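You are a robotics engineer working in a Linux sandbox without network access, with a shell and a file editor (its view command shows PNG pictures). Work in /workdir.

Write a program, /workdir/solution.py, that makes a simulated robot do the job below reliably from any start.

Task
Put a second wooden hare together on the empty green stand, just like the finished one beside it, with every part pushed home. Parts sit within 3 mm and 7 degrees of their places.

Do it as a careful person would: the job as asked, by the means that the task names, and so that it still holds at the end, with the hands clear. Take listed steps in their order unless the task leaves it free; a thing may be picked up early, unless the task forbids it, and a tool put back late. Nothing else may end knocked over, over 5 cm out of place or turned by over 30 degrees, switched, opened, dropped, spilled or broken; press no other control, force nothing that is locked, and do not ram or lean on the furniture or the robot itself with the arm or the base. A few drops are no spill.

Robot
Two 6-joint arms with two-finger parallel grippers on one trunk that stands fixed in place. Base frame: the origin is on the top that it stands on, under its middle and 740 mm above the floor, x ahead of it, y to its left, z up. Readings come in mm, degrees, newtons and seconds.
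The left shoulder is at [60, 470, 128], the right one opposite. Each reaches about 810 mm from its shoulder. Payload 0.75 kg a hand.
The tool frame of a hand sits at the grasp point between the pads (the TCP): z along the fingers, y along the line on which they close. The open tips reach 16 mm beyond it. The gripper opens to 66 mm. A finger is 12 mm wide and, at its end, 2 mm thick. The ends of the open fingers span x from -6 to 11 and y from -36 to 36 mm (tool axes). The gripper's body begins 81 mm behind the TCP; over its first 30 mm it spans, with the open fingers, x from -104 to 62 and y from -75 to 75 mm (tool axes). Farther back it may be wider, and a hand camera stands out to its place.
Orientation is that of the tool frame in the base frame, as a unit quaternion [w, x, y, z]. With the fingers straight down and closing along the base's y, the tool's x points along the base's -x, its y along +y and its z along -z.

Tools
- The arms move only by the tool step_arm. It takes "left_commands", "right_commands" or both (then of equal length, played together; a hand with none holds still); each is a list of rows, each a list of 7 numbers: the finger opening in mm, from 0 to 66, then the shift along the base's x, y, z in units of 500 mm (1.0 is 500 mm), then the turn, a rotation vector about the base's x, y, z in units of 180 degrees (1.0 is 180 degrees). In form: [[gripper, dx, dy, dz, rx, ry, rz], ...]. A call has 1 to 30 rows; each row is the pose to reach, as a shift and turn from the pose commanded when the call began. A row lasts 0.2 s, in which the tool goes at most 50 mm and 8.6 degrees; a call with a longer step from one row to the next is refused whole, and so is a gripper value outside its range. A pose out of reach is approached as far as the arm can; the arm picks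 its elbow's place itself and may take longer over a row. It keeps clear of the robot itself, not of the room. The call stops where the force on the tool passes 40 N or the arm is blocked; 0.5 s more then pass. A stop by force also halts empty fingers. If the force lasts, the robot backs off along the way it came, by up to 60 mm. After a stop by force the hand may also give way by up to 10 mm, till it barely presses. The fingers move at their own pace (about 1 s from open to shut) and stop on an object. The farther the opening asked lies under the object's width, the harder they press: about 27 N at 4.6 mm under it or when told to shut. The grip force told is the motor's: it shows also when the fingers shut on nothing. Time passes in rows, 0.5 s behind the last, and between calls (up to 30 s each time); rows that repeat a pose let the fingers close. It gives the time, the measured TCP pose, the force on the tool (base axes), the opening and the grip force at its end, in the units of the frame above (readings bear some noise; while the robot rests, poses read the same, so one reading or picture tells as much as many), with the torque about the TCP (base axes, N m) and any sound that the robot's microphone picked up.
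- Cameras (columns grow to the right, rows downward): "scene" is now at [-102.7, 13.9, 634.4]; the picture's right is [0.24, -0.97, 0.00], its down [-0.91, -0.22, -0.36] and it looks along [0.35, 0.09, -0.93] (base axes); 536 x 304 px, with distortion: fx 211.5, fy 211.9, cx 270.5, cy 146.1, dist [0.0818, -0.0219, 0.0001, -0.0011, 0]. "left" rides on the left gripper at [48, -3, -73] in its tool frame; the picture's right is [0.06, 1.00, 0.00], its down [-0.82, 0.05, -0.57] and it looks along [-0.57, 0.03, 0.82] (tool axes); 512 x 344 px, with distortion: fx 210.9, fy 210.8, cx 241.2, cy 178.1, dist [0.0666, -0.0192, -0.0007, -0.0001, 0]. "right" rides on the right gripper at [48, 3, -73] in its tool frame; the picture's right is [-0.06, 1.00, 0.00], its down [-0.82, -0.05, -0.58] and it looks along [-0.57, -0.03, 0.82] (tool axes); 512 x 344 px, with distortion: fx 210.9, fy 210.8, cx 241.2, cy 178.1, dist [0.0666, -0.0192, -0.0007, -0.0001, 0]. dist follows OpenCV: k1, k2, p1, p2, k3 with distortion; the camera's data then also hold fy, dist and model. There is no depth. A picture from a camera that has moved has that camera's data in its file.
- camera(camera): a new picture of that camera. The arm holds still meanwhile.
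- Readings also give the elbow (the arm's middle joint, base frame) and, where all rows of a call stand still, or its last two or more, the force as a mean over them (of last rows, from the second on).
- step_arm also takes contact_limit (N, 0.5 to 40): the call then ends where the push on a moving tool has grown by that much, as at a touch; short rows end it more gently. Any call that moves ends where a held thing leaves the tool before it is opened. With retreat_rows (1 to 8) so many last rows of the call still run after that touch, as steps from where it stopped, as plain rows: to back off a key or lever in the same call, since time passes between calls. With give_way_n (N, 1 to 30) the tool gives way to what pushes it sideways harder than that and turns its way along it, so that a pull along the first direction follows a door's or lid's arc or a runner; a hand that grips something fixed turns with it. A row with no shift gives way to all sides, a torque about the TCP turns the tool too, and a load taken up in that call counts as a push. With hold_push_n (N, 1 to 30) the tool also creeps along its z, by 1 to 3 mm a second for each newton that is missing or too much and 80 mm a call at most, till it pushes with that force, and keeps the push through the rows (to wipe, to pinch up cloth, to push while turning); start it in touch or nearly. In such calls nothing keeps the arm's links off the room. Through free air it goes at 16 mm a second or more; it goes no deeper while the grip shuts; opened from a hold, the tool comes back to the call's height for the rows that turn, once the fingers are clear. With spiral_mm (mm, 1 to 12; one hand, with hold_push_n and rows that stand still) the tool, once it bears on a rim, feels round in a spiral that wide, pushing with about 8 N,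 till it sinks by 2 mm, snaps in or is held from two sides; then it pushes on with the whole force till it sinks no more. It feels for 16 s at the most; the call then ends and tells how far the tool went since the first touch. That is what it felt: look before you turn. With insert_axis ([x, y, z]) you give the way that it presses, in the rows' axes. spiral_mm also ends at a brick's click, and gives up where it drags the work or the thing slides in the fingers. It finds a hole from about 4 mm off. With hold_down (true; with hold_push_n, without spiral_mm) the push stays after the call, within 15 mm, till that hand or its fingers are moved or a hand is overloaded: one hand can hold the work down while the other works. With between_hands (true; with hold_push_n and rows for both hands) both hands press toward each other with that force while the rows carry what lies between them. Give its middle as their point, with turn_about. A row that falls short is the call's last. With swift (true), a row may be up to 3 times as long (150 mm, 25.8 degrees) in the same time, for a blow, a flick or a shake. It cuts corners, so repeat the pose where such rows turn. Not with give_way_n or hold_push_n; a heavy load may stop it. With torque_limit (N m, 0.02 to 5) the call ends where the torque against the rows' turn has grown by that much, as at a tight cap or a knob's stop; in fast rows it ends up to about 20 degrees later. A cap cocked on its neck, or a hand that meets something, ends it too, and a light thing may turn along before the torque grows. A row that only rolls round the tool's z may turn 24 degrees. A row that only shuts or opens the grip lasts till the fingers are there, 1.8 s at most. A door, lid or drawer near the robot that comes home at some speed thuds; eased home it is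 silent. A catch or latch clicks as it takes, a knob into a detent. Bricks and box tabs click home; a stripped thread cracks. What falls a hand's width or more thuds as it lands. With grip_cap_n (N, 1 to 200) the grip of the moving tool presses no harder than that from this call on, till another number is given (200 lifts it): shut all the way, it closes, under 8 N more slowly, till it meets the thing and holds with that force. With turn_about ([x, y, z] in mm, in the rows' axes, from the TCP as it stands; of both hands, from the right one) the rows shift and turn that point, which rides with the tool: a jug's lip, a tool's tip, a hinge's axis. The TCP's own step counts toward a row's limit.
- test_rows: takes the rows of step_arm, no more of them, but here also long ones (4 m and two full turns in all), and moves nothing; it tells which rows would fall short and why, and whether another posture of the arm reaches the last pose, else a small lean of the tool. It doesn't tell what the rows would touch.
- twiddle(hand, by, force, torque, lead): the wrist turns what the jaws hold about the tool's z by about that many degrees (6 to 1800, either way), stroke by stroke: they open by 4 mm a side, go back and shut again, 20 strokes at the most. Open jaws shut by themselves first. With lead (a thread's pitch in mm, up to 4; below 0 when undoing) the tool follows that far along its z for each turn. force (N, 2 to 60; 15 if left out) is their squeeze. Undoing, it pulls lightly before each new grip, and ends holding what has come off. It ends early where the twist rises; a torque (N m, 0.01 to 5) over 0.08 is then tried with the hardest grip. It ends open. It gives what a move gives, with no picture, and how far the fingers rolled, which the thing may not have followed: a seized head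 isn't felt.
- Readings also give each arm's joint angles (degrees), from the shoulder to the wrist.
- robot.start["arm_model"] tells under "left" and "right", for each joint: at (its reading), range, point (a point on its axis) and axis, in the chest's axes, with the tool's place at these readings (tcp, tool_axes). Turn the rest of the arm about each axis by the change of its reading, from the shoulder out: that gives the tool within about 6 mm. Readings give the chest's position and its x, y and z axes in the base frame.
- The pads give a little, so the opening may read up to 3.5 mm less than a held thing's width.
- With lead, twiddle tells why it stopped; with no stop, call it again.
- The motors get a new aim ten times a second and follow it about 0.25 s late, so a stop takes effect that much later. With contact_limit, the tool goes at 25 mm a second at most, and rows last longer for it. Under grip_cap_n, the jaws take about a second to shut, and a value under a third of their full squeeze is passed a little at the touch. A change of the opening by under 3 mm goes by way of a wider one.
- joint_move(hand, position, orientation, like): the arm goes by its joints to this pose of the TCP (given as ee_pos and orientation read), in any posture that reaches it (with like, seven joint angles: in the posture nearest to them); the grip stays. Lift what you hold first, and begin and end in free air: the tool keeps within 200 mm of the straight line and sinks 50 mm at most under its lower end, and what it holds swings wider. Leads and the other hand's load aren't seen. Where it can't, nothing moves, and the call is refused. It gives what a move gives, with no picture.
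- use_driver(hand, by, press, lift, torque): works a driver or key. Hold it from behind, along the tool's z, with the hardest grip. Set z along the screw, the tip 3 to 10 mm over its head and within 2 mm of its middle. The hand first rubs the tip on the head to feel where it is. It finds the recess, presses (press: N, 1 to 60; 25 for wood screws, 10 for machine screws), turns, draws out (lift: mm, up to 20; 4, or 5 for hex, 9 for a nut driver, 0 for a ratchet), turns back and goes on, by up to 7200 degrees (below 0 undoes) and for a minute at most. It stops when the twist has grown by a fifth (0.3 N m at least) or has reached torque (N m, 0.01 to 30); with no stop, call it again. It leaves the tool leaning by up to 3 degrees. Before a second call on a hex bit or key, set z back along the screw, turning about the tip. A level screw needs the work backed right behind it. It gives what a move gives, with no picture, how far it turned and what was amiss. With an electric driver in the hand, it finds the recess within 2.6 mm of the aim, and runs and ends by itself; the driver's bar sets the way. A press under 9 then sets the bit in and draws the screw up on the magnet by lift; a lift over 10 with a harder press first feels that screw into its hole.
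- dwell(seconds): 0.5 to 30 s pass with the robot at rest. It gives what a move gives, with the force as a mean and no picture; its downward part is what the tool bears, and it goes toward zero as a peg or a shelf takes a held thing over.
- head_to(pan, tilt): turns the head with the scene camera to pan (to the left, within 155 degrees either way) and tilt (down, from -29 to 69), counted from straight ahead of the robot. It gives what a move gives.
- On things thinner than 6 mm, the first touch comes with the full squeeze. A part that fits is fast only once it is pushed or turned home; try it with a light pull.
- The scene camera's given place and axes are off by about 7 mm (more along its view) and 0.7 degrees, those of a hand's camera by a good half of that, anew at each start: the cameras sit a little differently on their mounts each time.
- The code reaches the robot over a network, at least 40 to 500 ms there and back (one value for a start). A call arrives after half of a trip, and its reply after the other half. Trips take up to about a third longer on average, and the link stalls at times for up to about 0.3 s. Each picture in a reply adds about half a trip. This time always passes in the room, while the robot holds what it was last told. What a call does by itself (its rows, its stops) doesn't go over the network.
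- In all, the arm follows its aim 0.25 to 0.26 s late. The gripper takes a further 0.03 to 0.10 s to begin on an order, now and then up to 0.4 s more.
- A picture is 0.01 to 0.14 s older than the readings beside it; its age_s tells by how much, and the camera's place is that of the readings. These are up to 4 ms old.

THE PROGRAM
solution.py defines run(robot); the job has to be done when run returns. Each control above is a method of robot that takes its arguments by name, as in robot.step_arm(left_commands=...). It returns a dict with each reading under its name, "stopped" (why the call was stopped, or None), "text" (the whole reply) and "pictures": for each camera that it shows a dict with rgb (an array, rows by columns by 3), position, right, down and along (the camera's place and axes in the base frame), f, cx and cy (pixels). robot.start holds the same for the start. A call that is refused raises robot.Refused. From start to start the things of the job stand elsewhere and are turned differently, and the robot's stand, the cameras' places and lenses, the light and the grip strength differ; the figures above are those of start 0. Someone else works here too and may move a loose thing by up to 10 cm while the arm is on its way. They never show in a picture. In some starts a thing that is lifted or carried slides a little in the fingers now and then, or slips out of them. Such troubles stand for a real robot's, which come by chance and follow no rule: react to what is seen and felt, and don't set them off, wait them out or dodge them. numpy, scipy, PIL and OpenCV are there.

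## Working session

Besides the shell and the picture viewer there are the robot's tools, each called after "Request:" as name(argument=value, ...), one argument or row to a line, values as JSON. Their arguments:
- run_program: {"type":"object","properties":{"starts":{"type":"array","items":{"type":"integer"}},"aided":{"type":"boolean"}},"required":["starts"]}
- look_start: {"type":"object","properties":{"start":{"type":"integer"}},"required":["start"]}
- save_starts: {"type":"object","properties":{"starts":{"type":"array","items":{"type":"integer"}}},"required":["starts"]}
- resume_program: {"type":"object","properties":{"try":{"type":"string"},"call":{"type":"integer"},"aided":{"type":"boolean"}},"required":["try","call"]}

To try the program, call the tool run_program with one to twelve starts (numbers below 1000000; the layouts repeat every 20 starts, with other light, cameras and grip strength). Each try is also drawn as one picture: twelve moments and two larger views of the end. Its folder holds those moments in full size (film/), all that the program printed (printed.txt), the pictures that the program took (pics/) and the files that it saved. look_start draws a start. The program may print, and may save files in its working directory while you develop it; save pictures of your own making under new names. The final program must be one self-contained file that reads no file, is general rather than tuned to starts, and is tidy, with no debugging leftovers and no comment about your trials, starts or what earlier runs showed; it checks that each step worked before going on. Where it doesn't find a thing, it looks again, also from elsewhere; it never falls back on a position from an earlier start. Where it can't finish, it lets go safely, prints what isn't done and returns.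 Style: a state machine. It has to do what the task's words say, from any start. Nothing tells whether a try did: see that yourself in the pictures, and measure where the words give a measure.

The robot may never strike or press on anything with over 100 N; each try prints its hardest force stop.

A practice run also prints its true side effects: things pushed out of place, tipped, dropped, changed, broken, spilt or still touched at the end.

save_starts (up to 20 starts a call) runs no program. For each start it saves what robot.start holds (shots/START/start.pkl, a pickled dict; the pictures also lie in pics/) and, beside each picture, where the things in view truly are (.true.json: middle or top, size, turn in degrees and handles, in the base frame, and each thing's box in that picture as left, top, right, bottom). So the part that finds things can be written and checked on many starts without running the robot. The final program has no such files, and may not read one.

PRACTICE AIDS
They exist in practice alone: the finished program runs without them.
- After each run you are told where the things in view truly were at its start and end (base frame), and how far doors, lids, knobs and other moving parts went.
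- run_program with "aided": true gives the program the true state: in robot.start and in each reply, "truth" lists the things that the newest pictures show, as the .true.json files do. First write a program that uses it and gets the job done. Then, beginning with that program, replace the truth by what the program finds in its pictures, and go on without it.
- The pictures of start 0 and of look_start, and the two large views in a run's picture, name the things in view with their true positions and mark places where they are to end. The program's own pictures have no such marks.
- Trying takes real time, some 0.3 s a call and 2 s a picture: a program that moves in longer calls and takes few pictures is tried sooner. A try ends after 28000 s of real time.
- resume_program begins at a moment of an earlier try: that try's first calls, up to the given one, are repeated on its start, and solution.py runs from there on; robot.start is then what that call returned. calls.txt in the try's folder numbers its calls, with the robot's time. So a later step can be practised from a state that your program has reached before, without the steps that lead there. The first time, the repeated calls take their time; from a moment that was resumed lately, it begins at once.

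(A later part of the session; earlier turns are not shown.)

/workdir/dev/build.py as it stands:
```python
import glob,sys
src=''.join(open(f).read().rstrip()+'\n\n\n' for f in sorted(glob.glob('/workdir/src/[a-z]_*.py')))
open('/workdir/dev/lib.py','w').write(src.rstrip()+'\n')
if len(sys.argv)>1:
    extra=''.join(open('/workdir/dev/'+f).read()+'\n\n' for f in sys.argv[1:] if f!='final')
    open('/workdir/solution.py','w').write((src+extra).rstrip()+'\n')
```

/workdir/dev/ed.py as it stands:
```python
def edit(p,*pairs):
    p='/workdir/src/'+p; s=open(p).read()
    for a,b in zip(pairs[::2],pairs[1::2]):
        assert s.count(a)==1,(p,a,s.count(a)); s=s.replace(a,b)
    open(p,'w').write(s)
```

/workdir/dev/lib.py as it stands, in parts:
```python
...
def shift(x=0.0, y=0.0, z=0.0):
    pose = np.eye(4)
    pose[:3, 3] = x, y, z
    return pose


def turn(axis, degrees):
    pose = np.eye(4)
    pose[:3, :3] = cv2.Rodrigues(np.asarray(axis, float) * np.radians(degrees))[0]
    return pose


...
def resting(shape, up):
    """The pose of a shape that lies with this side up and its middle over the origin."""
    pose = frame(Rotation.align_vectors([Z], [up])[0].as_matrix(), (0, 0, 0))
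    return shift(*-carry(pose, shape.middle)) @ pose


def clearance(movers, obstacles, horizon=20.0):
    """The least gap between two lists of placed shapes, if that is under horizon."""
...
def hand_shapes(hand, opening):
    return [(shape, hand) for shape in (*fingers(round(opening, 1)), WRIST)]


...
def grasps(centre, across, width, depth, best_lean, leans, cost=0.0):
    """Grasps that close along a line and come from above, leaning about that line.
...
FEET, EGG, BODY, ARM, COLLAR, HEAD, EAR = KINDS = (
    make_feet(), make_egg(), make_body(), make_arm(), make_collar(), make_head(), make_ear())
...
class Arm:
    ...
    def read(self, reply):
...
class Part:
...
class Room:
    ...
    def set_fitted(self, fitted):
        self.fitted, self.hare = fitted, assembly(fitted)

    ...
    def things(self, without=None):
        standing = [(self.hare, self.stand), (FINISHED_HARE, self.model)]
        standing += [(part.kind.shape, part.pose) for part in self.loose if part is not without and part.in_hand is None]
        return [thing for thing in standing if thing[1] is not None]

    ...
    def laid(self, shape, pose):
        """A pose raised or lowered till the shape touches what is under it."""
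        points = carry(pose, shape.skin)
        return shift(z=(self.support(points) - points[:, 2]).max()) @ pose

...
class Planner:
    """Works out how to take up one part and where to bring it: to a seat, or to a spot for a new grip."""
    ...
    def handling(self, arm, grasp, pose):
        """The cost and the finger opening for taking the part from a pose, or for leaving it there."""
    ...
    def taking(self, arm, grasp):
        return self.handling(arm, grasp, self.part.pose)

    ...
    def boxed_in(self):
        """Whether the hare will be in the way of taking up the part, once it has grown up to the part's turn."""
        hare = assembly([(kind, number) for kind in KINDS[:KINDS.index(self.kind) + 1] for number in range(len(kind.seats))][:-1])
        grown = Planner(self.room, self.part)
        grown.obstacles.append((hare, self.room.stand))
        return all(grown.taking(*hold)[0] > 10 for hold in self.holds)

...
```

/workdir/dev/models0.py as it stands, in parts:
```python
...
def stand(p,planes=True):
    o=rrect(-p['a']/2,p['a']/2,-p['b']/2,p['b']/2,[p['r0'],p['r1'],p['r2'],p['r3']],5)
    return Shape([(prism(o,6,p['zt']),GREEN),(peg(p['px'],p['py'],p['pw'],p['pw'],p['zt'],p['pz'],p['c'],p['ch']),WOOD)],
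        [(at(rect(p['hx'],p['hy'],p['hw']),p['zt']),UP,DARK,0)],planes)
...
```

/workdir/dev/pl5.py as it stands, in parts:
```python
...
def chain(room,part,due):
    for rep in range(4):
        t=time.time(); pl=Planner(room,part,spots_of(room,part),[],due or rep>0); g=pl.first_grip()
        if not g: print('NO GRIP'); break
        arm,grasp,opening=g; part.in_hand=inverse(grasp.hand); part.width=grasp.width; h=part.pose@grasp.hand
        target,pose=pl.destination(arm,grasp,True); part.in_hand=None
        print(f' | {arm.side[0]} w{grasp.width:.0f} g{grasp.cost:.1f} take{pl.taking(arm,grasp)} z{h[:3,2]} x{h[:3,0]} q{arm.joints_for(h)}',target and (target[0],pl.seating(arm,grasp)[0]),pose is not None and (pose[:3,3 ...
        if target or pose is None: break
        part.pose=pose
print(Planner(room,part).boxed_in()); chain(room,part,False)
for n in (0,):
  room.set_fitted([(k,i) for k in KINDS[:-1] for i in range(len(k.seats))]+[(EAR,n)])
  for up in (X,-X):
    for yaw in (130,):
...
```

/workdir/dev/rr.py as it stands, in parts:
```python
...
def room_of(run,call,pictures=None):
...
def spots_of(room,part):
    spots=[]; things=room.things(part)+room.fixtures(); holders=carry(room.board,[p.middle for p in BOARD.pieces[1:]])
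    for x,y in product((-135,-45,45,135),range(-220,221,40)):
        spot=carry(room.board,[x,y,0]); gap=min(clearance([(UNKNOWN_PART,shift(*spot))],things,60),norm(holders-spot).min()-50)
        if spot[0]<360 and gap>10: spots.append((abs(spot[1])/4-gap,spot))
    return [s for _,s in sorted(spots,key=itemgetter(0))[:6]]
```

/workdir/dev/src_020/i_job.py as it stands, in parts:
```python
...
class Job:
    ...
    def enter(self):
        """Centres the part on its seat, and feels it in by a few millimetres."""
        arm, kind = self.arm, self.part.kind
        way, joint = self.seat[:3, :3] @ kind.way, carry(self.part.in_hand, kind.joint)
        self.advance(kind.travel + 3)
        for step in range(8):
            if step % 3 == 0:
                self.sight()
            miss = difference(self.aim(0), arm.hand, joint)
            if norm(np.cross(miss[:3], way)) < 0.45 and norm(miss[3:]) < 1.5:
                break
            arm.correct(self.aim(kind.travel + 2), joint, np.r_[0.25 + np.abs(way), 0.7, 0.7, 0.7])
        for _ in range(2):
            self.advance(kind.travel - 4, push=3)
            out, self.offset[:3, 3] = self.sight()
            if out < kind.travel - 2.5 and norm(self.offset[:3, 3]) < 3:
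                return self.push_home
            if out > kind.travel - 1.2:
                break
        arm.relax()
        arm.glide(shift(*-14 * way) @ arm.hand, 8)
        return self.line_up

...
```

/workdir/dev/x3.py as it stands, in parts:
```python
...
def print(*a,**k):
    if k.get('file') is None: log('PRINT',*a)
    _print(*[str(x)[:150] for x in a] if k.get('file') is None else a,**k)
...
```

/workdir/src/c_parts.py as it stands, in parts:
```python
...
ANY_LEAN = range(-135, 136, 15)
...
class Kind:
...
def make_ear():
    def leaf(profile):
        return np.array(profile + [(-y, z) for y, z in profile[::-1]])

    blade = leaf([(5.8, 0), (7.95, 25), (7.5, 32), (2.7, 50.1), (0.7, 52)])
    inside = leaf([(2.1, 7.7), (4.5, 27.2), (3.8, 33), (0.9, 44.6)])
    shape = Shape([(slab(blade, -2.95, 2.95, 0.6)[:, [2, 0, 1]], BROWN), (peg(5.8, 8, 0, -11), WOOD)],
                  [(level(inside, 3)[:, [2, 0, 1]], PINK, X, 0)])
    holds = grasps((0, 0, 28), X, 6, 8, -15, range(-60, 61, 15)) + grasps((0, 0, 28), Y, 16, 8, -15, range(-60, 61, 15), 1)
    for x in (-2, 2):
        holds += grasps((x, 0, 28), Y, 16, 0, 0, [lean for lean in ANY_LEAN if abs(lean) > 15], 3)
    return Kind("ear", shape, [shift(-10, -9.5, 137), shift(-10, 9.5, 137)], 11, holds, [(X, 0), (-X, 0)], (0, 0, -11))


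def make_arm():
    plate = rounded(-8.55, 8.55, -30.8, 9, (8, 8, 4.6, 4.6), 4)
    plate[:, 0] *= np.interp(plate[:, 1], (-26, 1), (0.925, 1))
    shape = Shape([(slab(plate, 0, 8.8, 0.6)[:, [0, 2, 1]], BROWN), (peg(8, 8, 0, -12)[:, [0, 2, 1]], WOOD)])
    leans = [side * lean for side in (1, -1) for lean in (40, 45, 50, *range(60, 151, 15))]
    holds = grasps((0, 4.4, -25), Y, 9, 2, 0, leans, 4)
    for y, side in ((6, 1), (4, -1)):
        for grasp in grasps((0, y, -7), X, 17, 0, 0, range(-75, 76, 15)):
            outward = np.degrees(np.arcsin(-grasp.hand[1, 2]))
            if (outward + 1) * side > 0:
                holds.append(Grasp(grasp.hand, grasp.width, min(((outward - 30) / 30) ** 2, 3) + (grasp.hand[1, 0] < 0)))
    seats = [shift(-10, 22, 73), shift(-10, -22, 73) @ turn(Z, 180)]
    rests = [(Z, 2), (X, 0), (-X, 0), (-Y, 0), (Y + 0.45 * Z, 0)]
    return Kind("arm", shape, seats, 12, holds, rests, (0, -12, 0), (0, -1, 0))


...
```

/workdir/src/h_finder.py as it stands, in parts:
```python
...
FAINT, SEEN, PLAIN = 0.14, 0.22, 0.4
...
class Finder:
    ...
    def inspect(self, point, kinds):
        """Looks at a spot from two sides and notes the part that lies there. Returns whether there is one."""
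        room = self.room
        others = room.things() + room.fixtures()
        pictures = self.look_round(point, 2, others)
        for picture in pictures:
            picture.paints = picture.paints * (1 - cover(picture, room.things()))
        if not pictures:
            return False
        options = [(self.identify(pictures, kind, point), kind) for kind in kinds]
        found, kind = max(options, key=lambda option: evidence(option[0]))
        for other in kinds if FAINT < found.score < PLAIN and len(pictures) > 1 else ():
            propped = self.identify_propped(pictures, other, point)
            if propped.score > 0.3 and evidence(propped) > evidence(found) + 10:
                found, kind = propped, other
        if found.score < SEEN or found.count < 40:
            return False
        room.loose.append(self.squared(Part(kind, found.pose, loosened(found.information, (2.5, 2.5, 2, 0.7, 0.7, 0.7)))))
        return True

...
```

```bash
cd /workdir/dev; export OMP_NUM_THREADS=1; cat > pl6.py <<'E'
from rr import *
D,room=room_of('020_start28',550)
room.set_fitted([(k,i) for k in KINDS[:-1] for i in range(len(k.seats))]+[(EAR,0)])
pose=room.stand@EAR.seats[1]; hare=[(room.hare,room.stand)]
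for z in (10,20,28,32,36,39,42):
  for x in (2,0,-2):
    out=[]
    for lean in (30,45,60):
        g=grasps((x,0,z),Y,16,0,0,[lean,-lean])
        g=[k for k in g if k.hand[0,2]>0][0]
        w=min(w for w in np.arange(4,20,.25) if clearance(hand_shapes(g.hand,w),[(EAR.shape,np.eye(4))],1)>0)
        hand=pose@g.hand
        out.append(f'lean{lean} w{w:.1f} shut {clearance(hand_shapes(hand,w)[:1],hare,5):.1f} open {clearance(hand_shapes(hand,w+5)[:1],hare,5):.1f}')
    print(z,x,' | '.join(out))
E
python pl6.py
```

```text
10 2 lean30 w13.8 shut -4.7 open -4.3 | lean45 w13.8 shut -2.8 open -2.2 | lean60 w14.0 shut -1.0 open -2.7
10 0 lean30 w13.8 shut -3.3 open -3.6 | lean45 w14.0 shut -1.8 open -2.5 | lean60 w14.0 shut -0.2 open -1.7
10 -2 lean30 w13.8 shut -2.7 open -2.7 | lean45 w14.0 shut -0.5 open -1.6 | lean60 w14.2 shut 1.2 open -0.3
20 2 lean30 w15.2 shut -4.3 open -4.3 | lean45 w15.5 shut -2.5 open -2.3 | lean60 w15.5 shut -1.2 open -2.7
20 0 lean30 w15.5 shut -3.0 open -3.7 | lean45 w15.8 shut -1.9 open -2.5 | lean60 w15.5 shut -0.7 open -1.3
20 -2 lean30 w15.5 shut -2.6 open -2.7 | lean45 w15.8 shut -1.2 open -2.4 | lean60 w15.8 shut 0.1 open -1.1
28 2 lean30 w16.0 shut -2.0 open -4.3 | lean45 w16.0 shut -0.8 open -2.4 | lean60 w15.8 shut -0.2 open -2.0
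28 0 lean30 w15.8 shut -1.5 open -3.7 | lean45 w15.8 shut -0.2 open -2.2 | lean60 w16.0 shut 0.3 open -1.7
28 -2 lean30 w15.5 shut -1.1 open -2.7 | lean45 w15.5 shut 0.6 open -1.4 | lean60 w15.5 shut 1.3 open -1.0
32 2 lean30 w15.5 shut -0.5 open -2.7 | lean45 w15.5 shut 0.3 open -2.0 | lean60 w15.8 shut 0.4 open -1.5
32 0 lean30 w15.2 shut 0.2 open -2.1 | lean45 w15.2 shut 0.7 open -1.2 | lean60 w15.5 shut 1.4 open -0.9
32 -2 lean30 w14.8 shut 0.7 open -1.6 | lean45 w14.5 shut 1.7 open -0.3 | lean60 w14.5 shut 2.6 open 0.3
36 2 lean30 w14.5 shut 1.2 open -0.8 | lean45 w14.8 shut 1.8 open -0.5 | lean60 w15.2 shut 1.5 open -0.6
36 0 lean30 w13.5 shut 2.3 open 0.0 | lean45 w13.8 shut 2.8 open 0.5 | lean60 w14.8 shut 2.4 open 0.0
36 -2 lean30 w12.5 shut 3.2 open 0.9 | lean45 w12.5 shut 3.5 open 1.4 | lean60 w12.8 shut 3.9 open 1.5
39 2 lean30 w12.8 shut 2.8 open 0.8 | lean45 w13.2 shut 3.1 open 1.1 | lean60 w13.8 shut 3.0 open 0.5
39 0 lean30 w11.8 shut 3.7 open 1.8 | lean45 w12.0 shut 4.4 open 2.2 | lean60 w13.5 shut 3.6 open 1.2
39 -2 lean30 w11.0 shut 4.9 open 2.6 | lean45 w10.8 shut 5.0 open 3.3 | lean60 w11.2 shut 5.0 open 3.2
42 2 lean30 w11.2 shut 4.8 open 2.4 | lean45 w11.8 shut 4.4 open 2.3 | lean60 w12.0 shut 4.2 open 2.2
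42 0 lean30 w10.2 shut 5.0 open 3.4 | lean45 w10.5 shut 5.0 open 3.7 | lean60 w11.8 shut 4.7 open 3.0
42 -2 lean30 w9.5 shut 5.0 open 4.3 | lean45 w9.2 shut 5.0 open 4.9 | lean60 w9.5 shut 5.0 open 4.3
```

```bash
cd /workdir/dev; export OMP_NUM_THREADS=1; python - <<'E'
from ed import edit
edit('c_parts.py',
'''    for x in (-2, 2):
        holds += grasps((x, 0, 28), Y, 16, 0, 0, [lean for lean in ANY_LEAN if abs(lean) > 15], 3)
''','''    for x, (z, width, cost) in product((-1.5, 1.5), ((28, 16, 3), (36, 13.5, 4))):
        holds += grasps((x, 0, z), Y, width, 0, 0, [lean for lean in ANY_LEAN if abs(lean) > 15], cost)
''',
'''    holds = grasps((0, 4.4, -25), Y, 9, 2, 0, leans, 4)
''','''    holds = grasps((0, 4.4, -25), Y, 9, 2, 0, leans, 4) + grasps((0, -1.6, 0), Y, 21, 3, 0, leans, 6)
''')
edit('h_finder.py',
'''        if found.score < SEEN or found.count < 40:
''','''        if found.score < SEEN or found.count < 40 or clearance([(kind.shape, found.pose)], room.things()) < -5:
''')
E
python build.py; sed -n '/^def clearance/,/^def /p' ../src/b_shapes.py; (timeout 500 python -u pl5.py > pa.log 2>&1 &); timeout 500 python pl1.py 8 5 6 18 16; cat pa.log
```

```text
def clearance(movers, obstacles, horizon=20.0):
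    """The least gap between two lists of placed shapes, if that is under horizon."""
    for shape, pose in movers:
        for other, place in obstacles:
            between = inverse(place) @ pose
            middle = carry(between, shape.middle)
            if norm(middle - middle.clip(other.low, other.high)) < shape.radius + max(horizon, 0):
                horizon = other.distance(carry(between, shape.skin), horizon)
                horizon = shape.distance(carry(inverse(between), other.skin), horizon)
    return horizon


def rectangle(x, y, length, width=None):
== layout 8 [190.  20.]
boxed ['arm'] 9
arm    [ 63. -20.   8.] t89 NO GRIP
== layout 5 [190.  20.]
boxed [] 1
body   [368.  85.  32.] t90 | l w44 g2.2 take0.9 -> [330.   0.  42.] t0 7s | l w44 g0.0 take0.0 seat0.0 0s
arm    [ 72. -94.   8.] t89 | r w9 g10.2 take0.0 -> [330.   0.   9.] t90 10s | r w9 g5.8 take0.0 -> [330.   0.  20.] t0 6s | r w17 g0.0 take0.0 seat0.2 0s
== layout 6 [240.  20.]
boxed [] 3
arm    [104.  52.   8.] t89 | r w21 g14.0 take0.7 -> [110. 120.   9.] t90 97s | l w9 g5.8 take0.3 -> [110.  80.  20.] t0 16s | l w17 g0.0 take0.0 seat0.0 0s
== layout 18 [240.  70.]
boxed [] 1
arm    [367. 161.   9.] t90 | l w21 g10.0 take0.8 -> [ 110. -110.   20.] t0 29s | r w17 g0.0 take0.0 seat0.0 0s
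arm    [ 323. -202.   26.] t0 | r w17 g1.0 take0.0 -> [ 110. -110.    6.] t66 6s | l w17 g0.0 take0.0 seat0.0 0s
== layout 16 [240.  70.]
boxed [] 1
arm    [366. 280.   9.] t90 | l w21 g8.8 take0.6 -> [ 110. -110.   20.] t0 15s | r w17 g0.0 take0.0 seat0.0 0s
True
 | l w9 g12.0 take(np.float64(2.238068083059773), 27) z[-0.52 -0.1  -0.85] x[ 0.83  0.15 -0.53] q[  75.06   33.64   86.76   36.59   65.58 -110.99] None (array([337.26,  46.02,   8.55]), np.float64(89.99999999999999)) 11
 | l w9 g5.8 take(0.0, 27) z[-0.66 -0.38 -0.64] x[ 0.56  0.32 -0.77] q[  41.69   48.72   66.93   48.38   85.29 -121.31] (0, 0.0) False 0
ear 0 [1. 0. 0.] 130
 | r w16 g7.0 take(0.0, 34) z[-0.32  0.38 -0.87] x[-0.56  0.66  0.5 ] q[41.66 29.43 95.97 32.69 58.41 74.41] None (array([ 326.37, -138.55,    2.95]), np.float64(89.99999999999999)) 28
 | l w14 g6.2 take(np.float64(0.7020345177691365), 31.5) z[-0.   -0.71 -0.71] x[ 0.    0.71 -0.71] q[ 57.38  41.31  79.14  51.91  28.4  -71.12] (1, np.float64(2.5698809708236086)) False 1
ear 0 [-1. -0. -0.] 130
```

```bash
cd /workdir/dev; export OMP_NUM_THREADS=1; python build.py hooks.py x3.py; time timeout 560 python fake.py 8 2>&1 | tail -5; cat pa.log | tail -4;  grep -E '^\[[0-9]+\] (  ->|PRINT)' ../runs/fake_start8/log.txt | cut -c1-170 | head -30
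```

```text
The hare is complete.
layout 8 calls 415 t 821 unseated []
 | l w14 g6.2 take(np.float64(0.7020345177691365), 31.5) z[-0.   -0.71 -0.71] x[ 0.    0.71 -0.71] q[ 57.38  41.31  79.14  51.91  28.4  -71.12] (1, np.float64(2.5698809708236086)) False 1
ear 0 [-1. -0. -0.] 130
 | r w16 g9.2 take(0.0, 34) z[ 0.17 -0.2  -0.97] x[-0.62  0.74 -0.26] q[ 63.44  32.98  84.12 -17.21  68.16 121.5 ] None (array([316.61,  19.7 ,   2.95]), np.float64(89.99999999999999)) 200
 | r w16 g5.2 take(np.float64(0.34213562373092365), 34) z[-0.35  0.61 -0.71] x[ 0.35 -0.61 -0.71] q[  45.19   38.56   85.69   51.66   55.46 -103.98] None (array([316.61,  19.7 ,   2.95]), np.float64(89.99999999999999)) 193
[99]   -> feet [ 333.4 -161.7    0.2] h-46.0 t0.1 right w 42 open 60 cost 0.0 0.0 z [-0. -0. -1.]
[110]   -> (0, 0) False
[151]   -> egg [64.9 82.2 10.4] h100.1 t0.2 left w 26 open 44 cost 0.0 0.0 z [-0.5   0.04 -0.86]
[163]   -> (0, 180) False
[197]   -> arm [ 74.1 -16.2   8.8] h16.1 t88.8 right w 21 open 39 cost 10.0 1.6 z [-0.47 -0.08 -0.88]
[208]   -> None [  59.1 -162.    30.8] h150.0 t0.0
[226]   -> body [ 220.1 -114.     5.7] h-153.2 t0.1 right w 44 open 62 cost 0.0 0.0 z [-0.23 -0.12 -0.97]
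[238]   -> (0, 0) False
[277]   -> arm [  60.1 -162.6   31.2] h150.7 t1.5 right w 17 open 35 cost 0.0 0.6 z [ 0.22  0.45 -0.87]
[288]   -> (1, 0) False
[326]   -> arm [334.5   5.3  31. ] h19.5 t0.3 left w 17 open 35 cost 0.0 0.3 z [ 0.16 -0.47 -0.87]
[337]   -> (0, 0) False
[372]   -> collar [ 158.7 -313.9   16.5] h-169.0 t17.9 right w 30 open 48 cost 0.2 0.0 z [ 0.05 -0.   -1.  ]
[384]   -> (0, 0) False
[425]   -> head [ 317.9 -302.     0.3] h-125.0 t0.1 right w 46 open 64 cost 0.3 0.0 z [-0.09 -0.24 -0.97]
[436]   -> (0, 0) False
[473]   -> ear [150.3 128.   19.4] h-0.0 t0.0 left w 6 open 24 cost 0.0 0.0 z [-0.   -0.26 -0.97]
[488]   -> (0, 0) False
[523]   -> ear [149.6 180.   19.5] h-0.0 t0.0 left w 6 open 24 cost 0.2 0.0 z [-0. -0. -1.]
[538]   -> (1, 0) False
[624] PRINT The hare is complete.
real	4m23.316s
user	4m3.644s
sys	0m1.566s
```

```bash
cd /workdir/dev; export OMP_NUM_THREADS=1; pkill -f pl5.py; python - <<'E'
from ed import edit
edit('c_parts.py',
'''    return Kind("ear", shape, [shift(-10, -9.5, 137), shift(-10, 9.5, 137)], 11, holds, [(X, 0), (-X, 0)], (0, 0, -11))
''','''    # An ear that lies on its face is turned over by leaning it back on its peg, from where it sinks on to its back.
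    rests = [(X, 0), (-X, np.inf), (Z + 0.35 * X, 20)]
    return Kind("ear", shape, [shift(-10, -9.5, 137), shift(-10, 9.5, 137)], 11, holds, rests, (0, 0, -11))
''')
s=open('pl5.py').read()
s=s.replace("print(Planner(room,part).boxed_in()); chain(room,part,False)","").replace("for up in (X,-X)","for up in (-X,)").replace("range(4)","range(2)")
open('pl5.py','w').write(s)
E
python build.py; timeout 500 python -u pl5.py
```

```text
ear 0 [-1. -0. -0.] 130
NO GRIP
```

```bash
cd /workdir/dev; export OMP_NUM_THREADS=1; grep -n -A8 '^def resting' ../src/*.py; cat > pl7.py <<'E'
from rr import *
D,room=room_of('020_start28',550)
room.set_fitted([(k,i) for k in KINDS[:-1] for i in range(len(k.seats))]+[(EAR,0)])
part=Part(EAR,room.laid(EAR.shape,shift(320,-90)@turn(Z,130)@resting(EAR.shape,-X)),np.eye(6)); room.loose=[part]
pl=Planner(room,part,spots_of(room,part),[])
H=[(a,g,pl.taking(a,g)[0]) for a,g in pl.holds]; H=sorted((h for h in H if np.isfinite(h[2])),key=lambda h:h[1].cost/2+h[2])
print(len(H))
for i,(a,g,c) in enumerate(H):
    if g.hand[2,2]<-.45:
        best=min(pl.handling(a,g,p)[0] for p,r in pl.stopovers if r>10)
        print(i,a.side,g.width,g.cost,round(c,1),g.hand[:3,2],best)
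E
timeout 500 python -u pl7.py
```

```text
../src/b_shapes.py:60:def resting(shape, up):
../src/b_shapes.py-61-    """The pose of a shape that lies with this side up and its middle over the origin."""
../src/b_shapes.py-62-    pose = frame(Rotation.align_vectors([Z], [up])[0].as_matrix(), (0, 0, 0))
../src/b_shapes.py-63-    return shift(*-carry(pose, shape.middle)) @ pose
../src/b_shapes.py-64-
../src/b_shapes.py-65-
../src/b_shapes.py-66-def clearance(movers, obstacles, horizon=20.0):
../src/b_shapes.py-67-    """The least gap between two lists of placed shapes, if that is under horizon."""
../src/b_shapes.py-68-    for shape, pose in movers:
32
4 left 16 7.0 1.9 [ 0.87  0.   -0.5 ] inf
5 right 16 7.0 1.9 [ 0.87  0.   -0.5 ] inf
22 left 13.5 8.0 5.6 [ 0.87  0.   -0.5 ] inf
23 right 13.5 8.0 5.6 [ 0.87  0.   -0.5 ] inf
30 left 16 7.0 11.1 [ 0.87  0.   -0.5 ] inf
31 right 16 7.0 11.1 [ 0.87  0.   -0.5 ] inf
```

```bash
cd /workdir/dev; export OMP_NUM_THREADS=1; python - <<'E'
from ed import edit
edit('c_parts.py','(X, 0), (-X, np.inf), (Z + 0.35 * X, 20)','(X, 0), (-X, 0), (Z + 0.35 * X, 15)')
E
python build.py; timeout 560 python -m cProfile -s cumtime pl5.py | head -40 | cut -c1-200
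```

```text
ear 0 [-1. -0. -0.] 130
 | r w16 g9.2 take(0.0, 34) z[ 0.17 -0.2  -0.97] x[-0.62  0.74 -0.26] q[ 63.44  32.98  84.12 -17.21  68.16 121.5 ] None (array([316.61,  19.7 ,   2.95]), np.float64(89.99999999999999)) 204
 | r w16 g5.2 take(np.float64(5.2294331536895715), 34) z[-0.35  0.61 -0.71] x[-0.35  0.61  0.71] q[44.53 39.03 86.08 52.08 55.91 74.73] None (array([326.86,   8.7 ,  11.01]), np.float64(19.29004621918
         112607474 function calls (112552700 primitive calls) in 415.489 seconds

   Ordered by: cumulative time

   ncalls  tottime  percall  cumtime  percall filename:lineno(function)
    555/1    0.012    0.000  415.504  415.504 {built-in method builtins.exec}
        1    0.000    0.000  415.504  415.504 pl5.py:1(<module>)
        1    0.000    0.000  412.923  412.923 pl5.py:6(chain)
        2    0.003    0.001  407.750  203.875 lib.py:1432(first_grip)
    413/7    0.054    0.000  402.337   57.477 lib.py:1299(cheapest)
     6415    0.271    0.000  401.312    0.063 lib.py:1345(handling)
    14242    1.143    0.000  401.306    0.028 lib.py:1335(tightness)
        4    0.015    0.004  398.181   99.545 lib.py:1411(detour)
     2852    0.035    0.000  391.260    0.137 lib.py:1418(cost)
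   144484    9.471    0.000  375.006    0.003 lib.py:153(clearance)
   808568  109.745    0.000  288.348    0.000 lib.py:127(distance)
      124    0.002    0.000  255.546    2.061 lib.py:1405(onward)
     3003    0.019    0.000  254.346    0.085 lib.py:1409(<lambda>)
  9675304  137.138    0.000  137.138    0.000 {method 'reduce' of 'numpy.ufunc' objects}
  1778737    1.657    0.000  102.974    0.000 {method 'max' of 'numpy.ndarray' objects}
  1779186    0.981    0.000  101.319    0.000 _methods.py:41(_amax)
  6777216    8.210    0.000   84.397    0.000 lib.py:68(norm)
  6777216   32.935    0.000   75.027    0.000 _linalg.py:2623(norm)
  2181392   31.163    0.000   31.603    0.000 lib.py:49(carry)
  1892024   10.863    0.000   28.669    0.000 lib.py:45(inverse)
   102226    0.844    0.000   22.196    0.000 lib.py:883(joints_for)
   102228    6.985    0.000   19.803    0.000 lib.py:857(solve)
  1892583    6.815    0.000   17.810    0.000 lib.py:39(frame)
   681017    4.832    0.000   15.977    0.000 lib.py:33(turn)
  2179531    3.773    0.000   12.690    0.000 lib.py:27(shift)
  2862093    8.043    0.000   11.378    0.000 _twodim_base_impl.py:176(eye)
      560    0.001    0.000   11.308    0.020 lib.py:1356(taking)
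    56970    2.287    0.000   11.026    0.000 lib.py:847(links)
    42726    0.464    0.000    9.336    0.000 lib.py:1063(shapes)
    65934    0.346    0.000    9.017    0.000 lib.py:1324(awkwardness)
   681017    8.454    0.000    8.454    0.000 {Rodrigues}
3125/2893    0.022    0.000    8.198    0.003 {built-in method builtins.sorted}
```

```bash
cd /workdir/dev; python build.py hooks.py x3.py; rm -rf src_026; cp -r ../src src_026
```

```text
(no output)
```

Request:
run_program(
  starts=[20,23,25,26,28,32,38,27,35,7],
  aided=true,
)

```text
start 20: the program ran to its end; ended at 2124 s after 1018 calls; force stops 0; side effects: none; picture: runs/026_start20/film.png
truly, at the start (base frame, mm): hare feet middle [100.0, 60.0, 11.0], turned 13.0 degrees; hare body middle [369.0, -246.0, 27.0], turned 89.0 degrees; hare arm middle [113.0, -40.0, 26.0], turned 74.0 degrees; hare arm middle [213.0, 148.0, 26.0], turned 124.0 degrees; bow collar middle [116.0, -276.0, 10.0], turned -102.0 degrees; hare head middle [304.0, 40.0, 20.0], turned -70.0 degrees; hare ear middle [150.0, 128.0, 39.0], turned 90.0 degrees; hare ear middle [150.0, 180.0, 39.0], turned 90.0 degrees; peg egg middle [336.0, -156.0, 22.0], turned -92.0 degrees; hare stand middle [190.0, 20.0, 27.0], turned 90.0 degrees; project board middle [195.0, 20.0, 10.0], turned 90.0 degrees; finished wooden hare middle [190.0, 282.0, 98.0], turned 90.0 degrees
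truly, at the end (base frame, mm): hare feet middle [195.0, 23.0, 27.0], turned 88.0 degrees; hare body middle [176.0, 24.0, 73.0], turned 87.0 degrees; hare arm middle [179.0, 4.0, 62.0], turned -93.0 degrees; hare arm middle [181.0, 45.0, 62.0], turned 87.0 degrees; bow collar middle [183.0, 24.0, 99.0], turned 87.0 degrees; hare head middle [180.0, 24.0, 120.0], turned 87.0 degrees; hare ear middle [180.0, 34.0, 157.0], turned 89.0 degrees; hare ear middle [179.0, 15.0, 157.0], turned 87.0 degrees; peg egg middle [211.0, 62.0, 33.0], turned 87.0 degrees; finished wooden hare middle [190.0, 282.0, 98.0], turned 90.0 degrees; egg-shaped soap middle [80.0, -640.0, 9.0], turned 10.0 degrees
Setback: stopped in row 7 (left hand): the arm was blocked (upper arm on something outside); the commanded pose is now the measured one
The hare is complete.

start 23: the program ran to its end; ended at 1593 s after 810 calls; force stops 0; side effects: none; picture: runs/026_start23/film.png
truly, at the start (base frame, mm): hare feet middle [294.0, 73.0, 10.0], turned 30.0 degrees; hare body middle [2.0, -199.0, 28.0], turned -60.0 degrees; hare arm middle [218.0, -342.0, 9.0], turned -5.0 degrees; hare arm middle [74.0, -116.0, 20.0], turned 22.0 degrees; bow collar middle [198.0, -102.0, 10.0], turned -7.0 degrees; hare head middle [305.0, -259.0, 20.0], turned 28.0 degrees; hare ear middle [150.0, 128.0, 39.0], turned 90.0 degrees; hare ear middle [150.0, 180.0, 39.0], turned 90.0 degrees; peg egg middle [327.0, -34.0, 22.0], turned 165.0 degrees; hare stand middle [190.0, 20.0, 27.0], turned 90.0 degrees; project board middle [195.0, 20.0, 10.0], turned 90.0 degrees; finished wooden hare middle [190.0, 282.0, 98.0], turned 90.0 degrees
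truly, at the end (base frame, mm): hare feet middle [196.0, 21.0, 27.0], turned 91.0 degrees; hare body middle [176.0, 20.0, 73.0], turned 91.0 degrees; hare arm middle [330.0, 40.0, 20.0], turned -151.0 degrees; hare arm middle [74.0, -116.0, 20.0], turned 22.0 degrees; bow collar middle [183.0, 20.0, 99.0], turned 92.0 degrees; hare head middle [180.0, 20.0, 120.0], turned 92.0 degrees; hare ear middle [181.0, 11.0, 157.0], turned 92.0 degrees; hare ear middle [180.0, 30.0, 157.0], turned 92.0 degrees; peg egg middle [209.0, 60.0, 33.0], turned -178.0 degrees; finished wooden hare middle [189.0, 282.0, 98.0], turned 90.0 degrees; egg-shaped soap middle [80.0, -640.0, 9.0], turned 10.0 degrees
Setback: the fingers did not get round the arm
Setback: the fingers did not get round the arm
Setback: the fingers did not get round the arm
Setback: stopped in row 18 (right hand): the arm was blocked (arm near the robot's body); the commanded pose is now the measured one
Setback: the fingers did not get round the arm
Setback: stopped in row 15 (right hand): the arm was blocked (arm near the robot's body); the commanded pose is now the measured one
Setback: the fingers did not get round the arm
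Setback: stopped in row 18 (right hand): the arm was blocked (arm near the robot's body); the commanded pose is now the measured one
Setback: the fingers did not get round the arm
Setback: the fingers did not get round the arm
Setback: the fingers did not get round the arm
Setback: stopped in row 17 (right hand): the arm was blocked (arm near the robot's body); the commanded pose is now the measured one
Setback: the fingers did not get round the arm
Setback: stopped in row 2 (right hand): the arm was blocked (arm near the robot's body); the commanded pose is now the measured one
Not done: arm not fitted, arm not fitted

start 25: the program ran to its end; ended at 1389 s after 841 calls; force stops 0; side effects: none; picture: runs/026_start25/film.png
truly, at the start (base frame, mm): hare feet middle [144.0, -279.0, 11.0], turned 16.0 degrees; hare body middle [368.0, 85.0, 22.0], turned -151.0 degrees; hare arm middle [72.0, -94.0, 9.0], turned -101.0 degrees; hare arm middle [48.0, 178.0, 20.0], turned -56.0 degrees; bow collar middle [171.0, -178.0, 10.0], turned -88.0 degrees; hare head middle [331.0, -201.0, 17.0], turned -126.0 degrees; hare ear middle [150.0, 128.0, 39.0], turned 90.0 degrees; hare ear middle [150.0, 180.0, 39.0], turned 90.0 degrees; peg egg middle [244.0, -120.0, 28.0], turned 42.0 degrees; finished wooden hare middle [190.0, 282.0, 98.0], turned 90.0 degrees
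truly, at the end (base frame, mm): hare feet middle [194.0, 33.0, 27.0], turned 84.0 degrees; hare body middle [175.0, 35.0, 73.0], turned 85.0 degrees; hare arm middle [180.0, 55.0, 62.0], turned 85.0 degrees; hare arm middle [177.0, 14.0, 62.0], turned -95.0 degrees; bow collar middle [182.0, 35.0, 99.0], turned 85.0 degrees; hare head middle [179.0, 35.0, 120.0], turned 85.0 degrees; hare ear middle [180.0, 44.0, 157.0], turned 85.0 degrees; hare ear middle [178.0, 25.0, 157.0], turned 85.0 degrees; peg egg middle [212.0, 71.0, 33.0], turned 174.0 degrees; finished wooden hare middle [190.0, 283.0, 98.0], turned 90.0 degrees; egg-shaped soap middle [80.0, -640.0, 9.0], turned 10.0 degrees
The hare is complete.

start 26: the program ran to its end; ended at 1552 s after 756 calls; force stops 0; side effects: none; picture: runs/026_start26/film.png
truly, at the start (base frame, mm): hare feet middle [358.0, 30.0, 8.0], turned 139.0 degrees; hare body middle [97.0, 145.0, 42.0], turned -50.0 degrees; hare arm middle [339.0, -236.0, 26.0], turned -125.0 degrees; hare arm middle [104.0, 52.0, 9.0], turned -92.0 degrees; bow collar middle [201.0, -117.0, 10.0], turned 158.0 degrees; hare head middle [282.0, -104.0, 23.0], turned -96.0 degrees; hare ear middle [200.0, 128.0, 39.0], turned 90.0 degrees; hare ear middle [200.0, 180.0, 39.0], turned 90.0 degrees; peg egg middle [115.0, 263.0, 22.0], turned 107.0 degrees; finished wooden hare middle [240.0, 282.0, 98.0], turned 90.0 degrees; hare stand middle [240.0, 20.0, 27.0], turned 90.0 degrees; project board middle [245.0, 20.0, 10.0], turned 90.0 degrees
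truly, at the end (base frame, mm): hare feet middle [245.0, 17.0, 27.0], turned 90.0 degrees; hare body middle [226.0, 17.0, 73.0], turned 90.0 degrees; hare arm middle [230.0, 37.0, 62.0], turned 90.0 degrees; hare arm middle [230.0, -4.0, 62.0], turned -90.0 degrees; bow collar middle [233.0, 17.0, 99.0], turned 92.0 degrees; hare head middle [230.0, 17.0, 120.0], turned 92.0 degrees; hare ear middle [230.0, 7.0, 157.0], turned 92.0 degrees; hare ear middle [229.0, 26.0, 157.0], turned 92.0 degrees; peg egg middle [259.0, 56.0, 33.0], turned -89.0 degrees; finished wooden hare middle [240.0, 282.0, 98.0], turned 90.0 degrees; egg-shaped soap middle [130.0, -640.0, 9.0], turned 10.0 degrees
The hare is complete.

start 28: the program ran to its end; ended at 592 s after 204 calls; force stops 0; side effects: none; picture: runs/026_start28/film.png
truly, at the start (base frame, mm): hare feet middle [344.0, -173.0, 5.0], turned 44.0 degrees; hare body middle [224.0, -112.0, 48.0], turned -63.0 degrees; hare arm middle [63.0, -20.0, 9.0], turned 100.0 degrees; hare arm middle [335.0, 4.0, 20.0], turned 110.0 degrees; bow collar middle [155.0, -315.0, 9.0], turned -79.0 degrees; hare head middle [317.0, -303.0, 17.0], turned -35.0 degrees; hare ear middle [150.0, 128.0, 39.0], turned 90.0 degrees; hare ear middle [150.0, 180.0, 39.0], turned 90.0 degrees; peg egg middle [65.0, 82.0, 22.0], turned -168.0 degrees; hare stand middle [190.0, 20.0, 27.0], turned 90.0 degrees; project board middle [195.0, 20.0, 10.0], turned 90.0 degrees; finished wooden hare middle [190.0, 282.0, 98.0], turned 90.0 degrees
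truly, at the end (base frame, mm): hare feet middle [344.0, -173.0, 5.0], turned 44.0 degrees; hare body middle [177.0, -91.0, 48.0], turned -71.0 degrees; hare arm middle [63.0, -20.0, 9.0], turned 100.0 degrees; hare arm middle [335.0, 4.0, 20.0], turned 110.0 degrees; bow collar middle [155.0, -315.0, 9.0], turned -79.0 degrees; hare head middle [317.0, -303.0, 17.0], turned -35.0 degrees; hare ear middle [150.0, 128.0, 39.0], turned 90.0 degrees; hare ear middle [150.0, 180.0, 39.0], turned 90.0 degrees; peg egg middle [209.0, 60.0, 33.0], turned -180.0 degrees; finished wooden hare middle [190.0, 282.0, 98.0], turned 90.0 degrees; egg-shaped soap middle [80.0, -640.0, 9.0], turned 10.0 degrees
Not done: feet not fitted, body not fitted, arm not fitted, arm not fitted, collar not fitted, head not fitted, ear not fitted, ear not fitted

start 32: the program ran to its end; ended at 1163 s after 809 calls; force stops 0; side effects: none; picture: runs/026_start32/film.png
truly, at the start (base frame, mm): hare feet middle [347.0, -73.0, 5.0], turned 158.0 degrees; hare body middle [33.0, -202.0, 28.0], turned -82.0 degrees; hare arm middle [189.0, -245.0, 26.0], turned 66.0 degrees; hare arm middle [268.0, 153.0, 26.0], turned -130.0 degrees; bow collar middle [256.0, -154.0, 10.0], turned -133.0 degrees; hare head middle [123.0, -76.0, 23.0], turned 12.0 degrees; hare ear middle [150.0, 178.0, 39.0], turned 90.0 degrees; hare ear middle [150.0, 230.0, 39.0], turned 90.0 degrees; peg egg middle [275.0, 10.0, 28.0], turned 43.0 degrees; hare stand middle [190.0, 70.0, 27.0], turned 90.0 degrees; project board middle [195.0, 70.0, 10.0], turned 90.0 degrees; finished wooden hare middle [190.0, 332.0, 98.0], turned 90.0 degrees
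truly, at the end (base frame, mm): hare feet middle [207.0, 110.0, 27.0], turned 96.0 degrees; hare body middle [187.0, 108.0, 73.0], turned 96.0 degrees; hare arm middle [193.0, 88.0, 62.0], turned -84.0 degrees; hare arm middle [189.0, 129.0, 62.0], turned 96.0 degrees; bow collar middle [195.0, 109.0, 99.0], turned 96.0 degrees; hare head middle [192.0, 108.0, 120.0], turned 96.0 degrees; hare ear middle [192.0, 99.0, 157.0], turned 97.0 degrees; hare ear middle [191.0, 118.0, 157.0], turned 96.0 degrees; peg egg middle [217.0, 151.0, 33.0], turned 6.0 degrees; finished wooden hare middle [189.0, 337.0, 98.0], turned 89.0 degrees; hare stand middle [201.0, 110.0, 27.0], turned 96.0 degrees
The hare is complete.

start 38: the program ran to its end; ended at 1590 s after 817 calls; force stops 0; side effects: none; picture: runs/026_start38/film.png
truly, at the start (base frame, mm): hare feet middle [102.0, -155.0, 5.0], turned 133.0 degrees; hare body middle [332.0, 263.0, 48.0], turned 1.0 degrees; hare arm middle [323.0, -202.0, 26.0], turned 61.0 degrees; hare arm middle [367.0, 161.0, 11.0], turned 29.0 degrees; bow collar middle [344.0, -142.0, 9.0], turned -119.0 degrees; hare head middle [369.0, -34.0, 17.0], turned 85.0 degrees; hare ear middle [200.0, 178.0, 39.0], turned 90.0 degrees; hare ear middle [200.0, 230.0, 39.0], turned 90.0 degrees; peg egg middle [422.0, 170.0, 13.0], turned 74.0 degrees; hare stand middle [240.0, 70.0, 27.0], turned 90.0 degrees; project board middle [245.0, 70.0, 10.0], turned 90.0 degrees; finished wooden hare middle [240.0, 332.0, 98.0], turned 90.0 degrees
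truly, at the end (base frame, mm): hare feet middle [245.0, 78.0, 27.0], turned 93.0 degrees; hare body middle [226.0, 77.0, 73.0], turned 92.0 degrees; hare arm middle [229.0, 97.0, 62.0], turned 92.0 degrees; hare arm middle [230.0, 56.0, 62.0], turned -88.0 degrees; bow collar middle [233.0, 77.0, 99.0], turned 92.0 degrees; hare head middle [230.0, 77.0, 120.0], turned 92.0 degrees; hare ear middle [229.0, 86.0, 157.0], turned 92.0 degrees; hare ear middle [230.0, 67.0, 157.0], turned 92.0 degrees; peg egg middle [258.0, 118.0, 33.0], turned 3.0 degrees; finished wooden hare middle [239.0, 333.0, 98.0], turned 90.0 degrees; egg-shaped soap middle [130.0, -590.0, 9.0], turned 10.0 degrees
The hare is complete.

start 27: the program ran to its end; ended at 1743 s after 994 calls; force stops 0; side effects: none; picture: runs/026_start27/film.png
truly, at the start (base frame, mm): hare feet middle [383.0, -24.0, 5.0], turned 52.0 degrees; hare body middle [73.0, -244.0, 42.0], turned 46.0 degrees; hare arm middle [170.0, -179.0, 26.0], turned 76.0 degrees; hare arm middle [213.0, -114.0, 26.0], turned 95.0 degrees; bow collar middle [262.0, -306.0, 10.0], turned 9.0 degrees; hare head middle [290.0, -146.0, 23.0], turned 106.0 degrees; hare ear middle [200.0, 128.0, 39.0], turned 90.0 degrees; hare ear middle [200.0, 180.0, 39.0], turned 90.0 degrees; peg egg middle [82.0, -16.0, 22.0], turned 156.0 degrees; hare stand middle [240.0, 20.0, 27.0], turned 90.0 degrees; project board middle [245.0, 20.0, 10.0], turned 90.0 degrees; finished wooden hare middle [240.0, 282.0, 98.0], turned 90.0 degrees
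truly, at the end (base frame, mm): hare feet middle [252.0, 56.0, 27.0], turned 88.0 degrees; hare body middle [233.0, 56.0, 73.0], turned 89.0 degrees; hare arm middle [237.0, 36.0, 62.0], turned -91.0 degrees; hare arm middle [238.0, 77.0, 62.0], turned 89.0 degrees; bow collar middle [240.0, 56.0, 99.0], turned 89.0 degrees; hare head middle [237.0, 56.0, 120.0], turned 89.0 degrees; hare ear middle [237.0, 66.0, 157.0], turned 89.0 degrees; hare ear middle [237.0, 47.0, 157.0], turned 89.0 degrees; peg egg middle [268.0, 95.0, 33.0], turned -2.0 degrees; finished wooden hare middle [240.0, 283.0, 98.0], turned 90.0 degrees; egg-shaped soap middle [130.0, -640.0, 9.0], turned 10.0 degrees
Setback: the grip missed the ear
The hare is complete.

start 35: the program ran to its end; ended at 1229 s after 726 calls; force stops 0; side effects: none; picture: runs/026_start35/film.png
truly, at the start (base frame, mm): hare feet middle [382.0, 285.0, 5.0], turned 122.0 degrees; hare body middle [301.0, -221.0, 48.0], turned -151.0 degrees; hare arm middle [329.0, -155.0, 26.0], turned -39.0 degrees; hare arm middle [164.0, 312.0, 26.0], turned 114.0 degrees; bow collar middle [191.0, -253.0, 10.0], turned 1.0 degrees; hare head middle [268.0, -62.0, 23.0], turned -168.0 degrees; hare ear middle [200.0, 178.0, 39.0], turned 90.0 degrees; hare ear middle [200.0, 230.0, 39.0], turned 90.0 degrees; peg egg middle [83.0, 128.0, 22.0], turned 95.0 degrees; hare stand middle [240.0, 70.0, 27.0], turned 90.0 degrees; finished wooden hare middle [240.0, 332.0, 98.0], turned 90.0 degrees; project board middle [245.0, 70.0, 10.0], turned 90.0 degrees
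truly, at the end (base frame, mm): hare feet middle [247.0, 73.0, 27.0], turned 93.0 degrees; hare body middle [228.0, 72.0, 73.0], turned 93.0 degrees; hare arm middle [233.0, 52.0, 62.0], turned -87.0 degrees; hare arm middle [231.0, 93.0, 62.0], turned 93.0 degrees; bow collar middle [235.0, 72.0, 99.0], turned 93.0 degrees; hare head middle [232.0, 72.0, 120.0], turned 93.0 degrees; hare ear middle [233.0, 62.0, 157.0], turned 94.0 degrees; hare ear middle [232.0, 81.0, 157.0], turned 93.0 degrees; peg egg middle [260.0, 112.0, 33.0], turned 3.0 degrees; finished wooden hare middle [240.0, 332.0, 98.0], turned 90.0 degrees; egg-shaped soap middle [130.0, -590.0, 9.0], turned 10.0 degrees
The hare is complete.

start 7: the program ran to its end; ended at 1110 s after 710 calls; force stops 0; side effects: none; picture: runs/026_start7/film.png
truly, at the start (base frame, mm): hare feet middle [383.0, -24.0, 5.0], turned 52.0 degrees; hare body middle [73.0, -244.0, 42.0], turned 46.0 degrees; hare arm middle [170.0, -179.0, 26.0], turned 76.0 degrees; hare arm middle [213.0, -114.0, 26.0], turned 95.0 degrees; bow collar middle [262.0, -306.0, 10.0], turned 9.0 degrees; hare head middle [290.0, -146.0, 23.0], turned 106.0 degrees; hare ear middle [200.0, 128.0, 39.0], turned 90.0 degrees; hare ear middle [200.0, 180.0, 39.0], turned 90.0 degrees; peg egg middle [82.0, -16.0, 22.0], turned 156.0 degrees; hare stand middle [240.0, 20.0, 27.0], turned 90.0 degrees; project board middle [245.0, 20.0, 10.0], turned 90.0 degrees; finished wooden hare middle [240.0, 282.0, 98.0], turned 90.0 degrees; egg-shaped soap middle [130.0, -640.0, 9.0], turned 10.0 degrees
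truly, at the end (base frame, mm): hare feet middle [245.0, 14.0, 27.0], turned 89.0 degrees; hare body middle [226.0, 15.0, 73.0], turned 90.0 degrees; hare arm middle [230.0, -6.0, 62.0], turned -90.0 degrees; hare arm middle [230.0, 36.0, 62.0], turned 90.0 degrees; bow collar middle [233.0, 15.0, 99.0], turned 90.0 degrees; hare head middle [230.0, 15.0, 120.0], turned 90.0 degrees; hare ear middle [230.0, 5.0, 157.0], turned 89.0 degrees; hare ear middle [230.0, 24.0, 157.0], turned 90.0 degrees; peg egg middle [260.0, 54.0, 33.0], turned -179.0 degrees; finished wooden hare middle [240.0, 282.0, 98.0], turned 90.0 degrees; egg-shaped soap middle [130.0, -640.0, 9.0], turned 10.0 degrees
The hare is complete.
```

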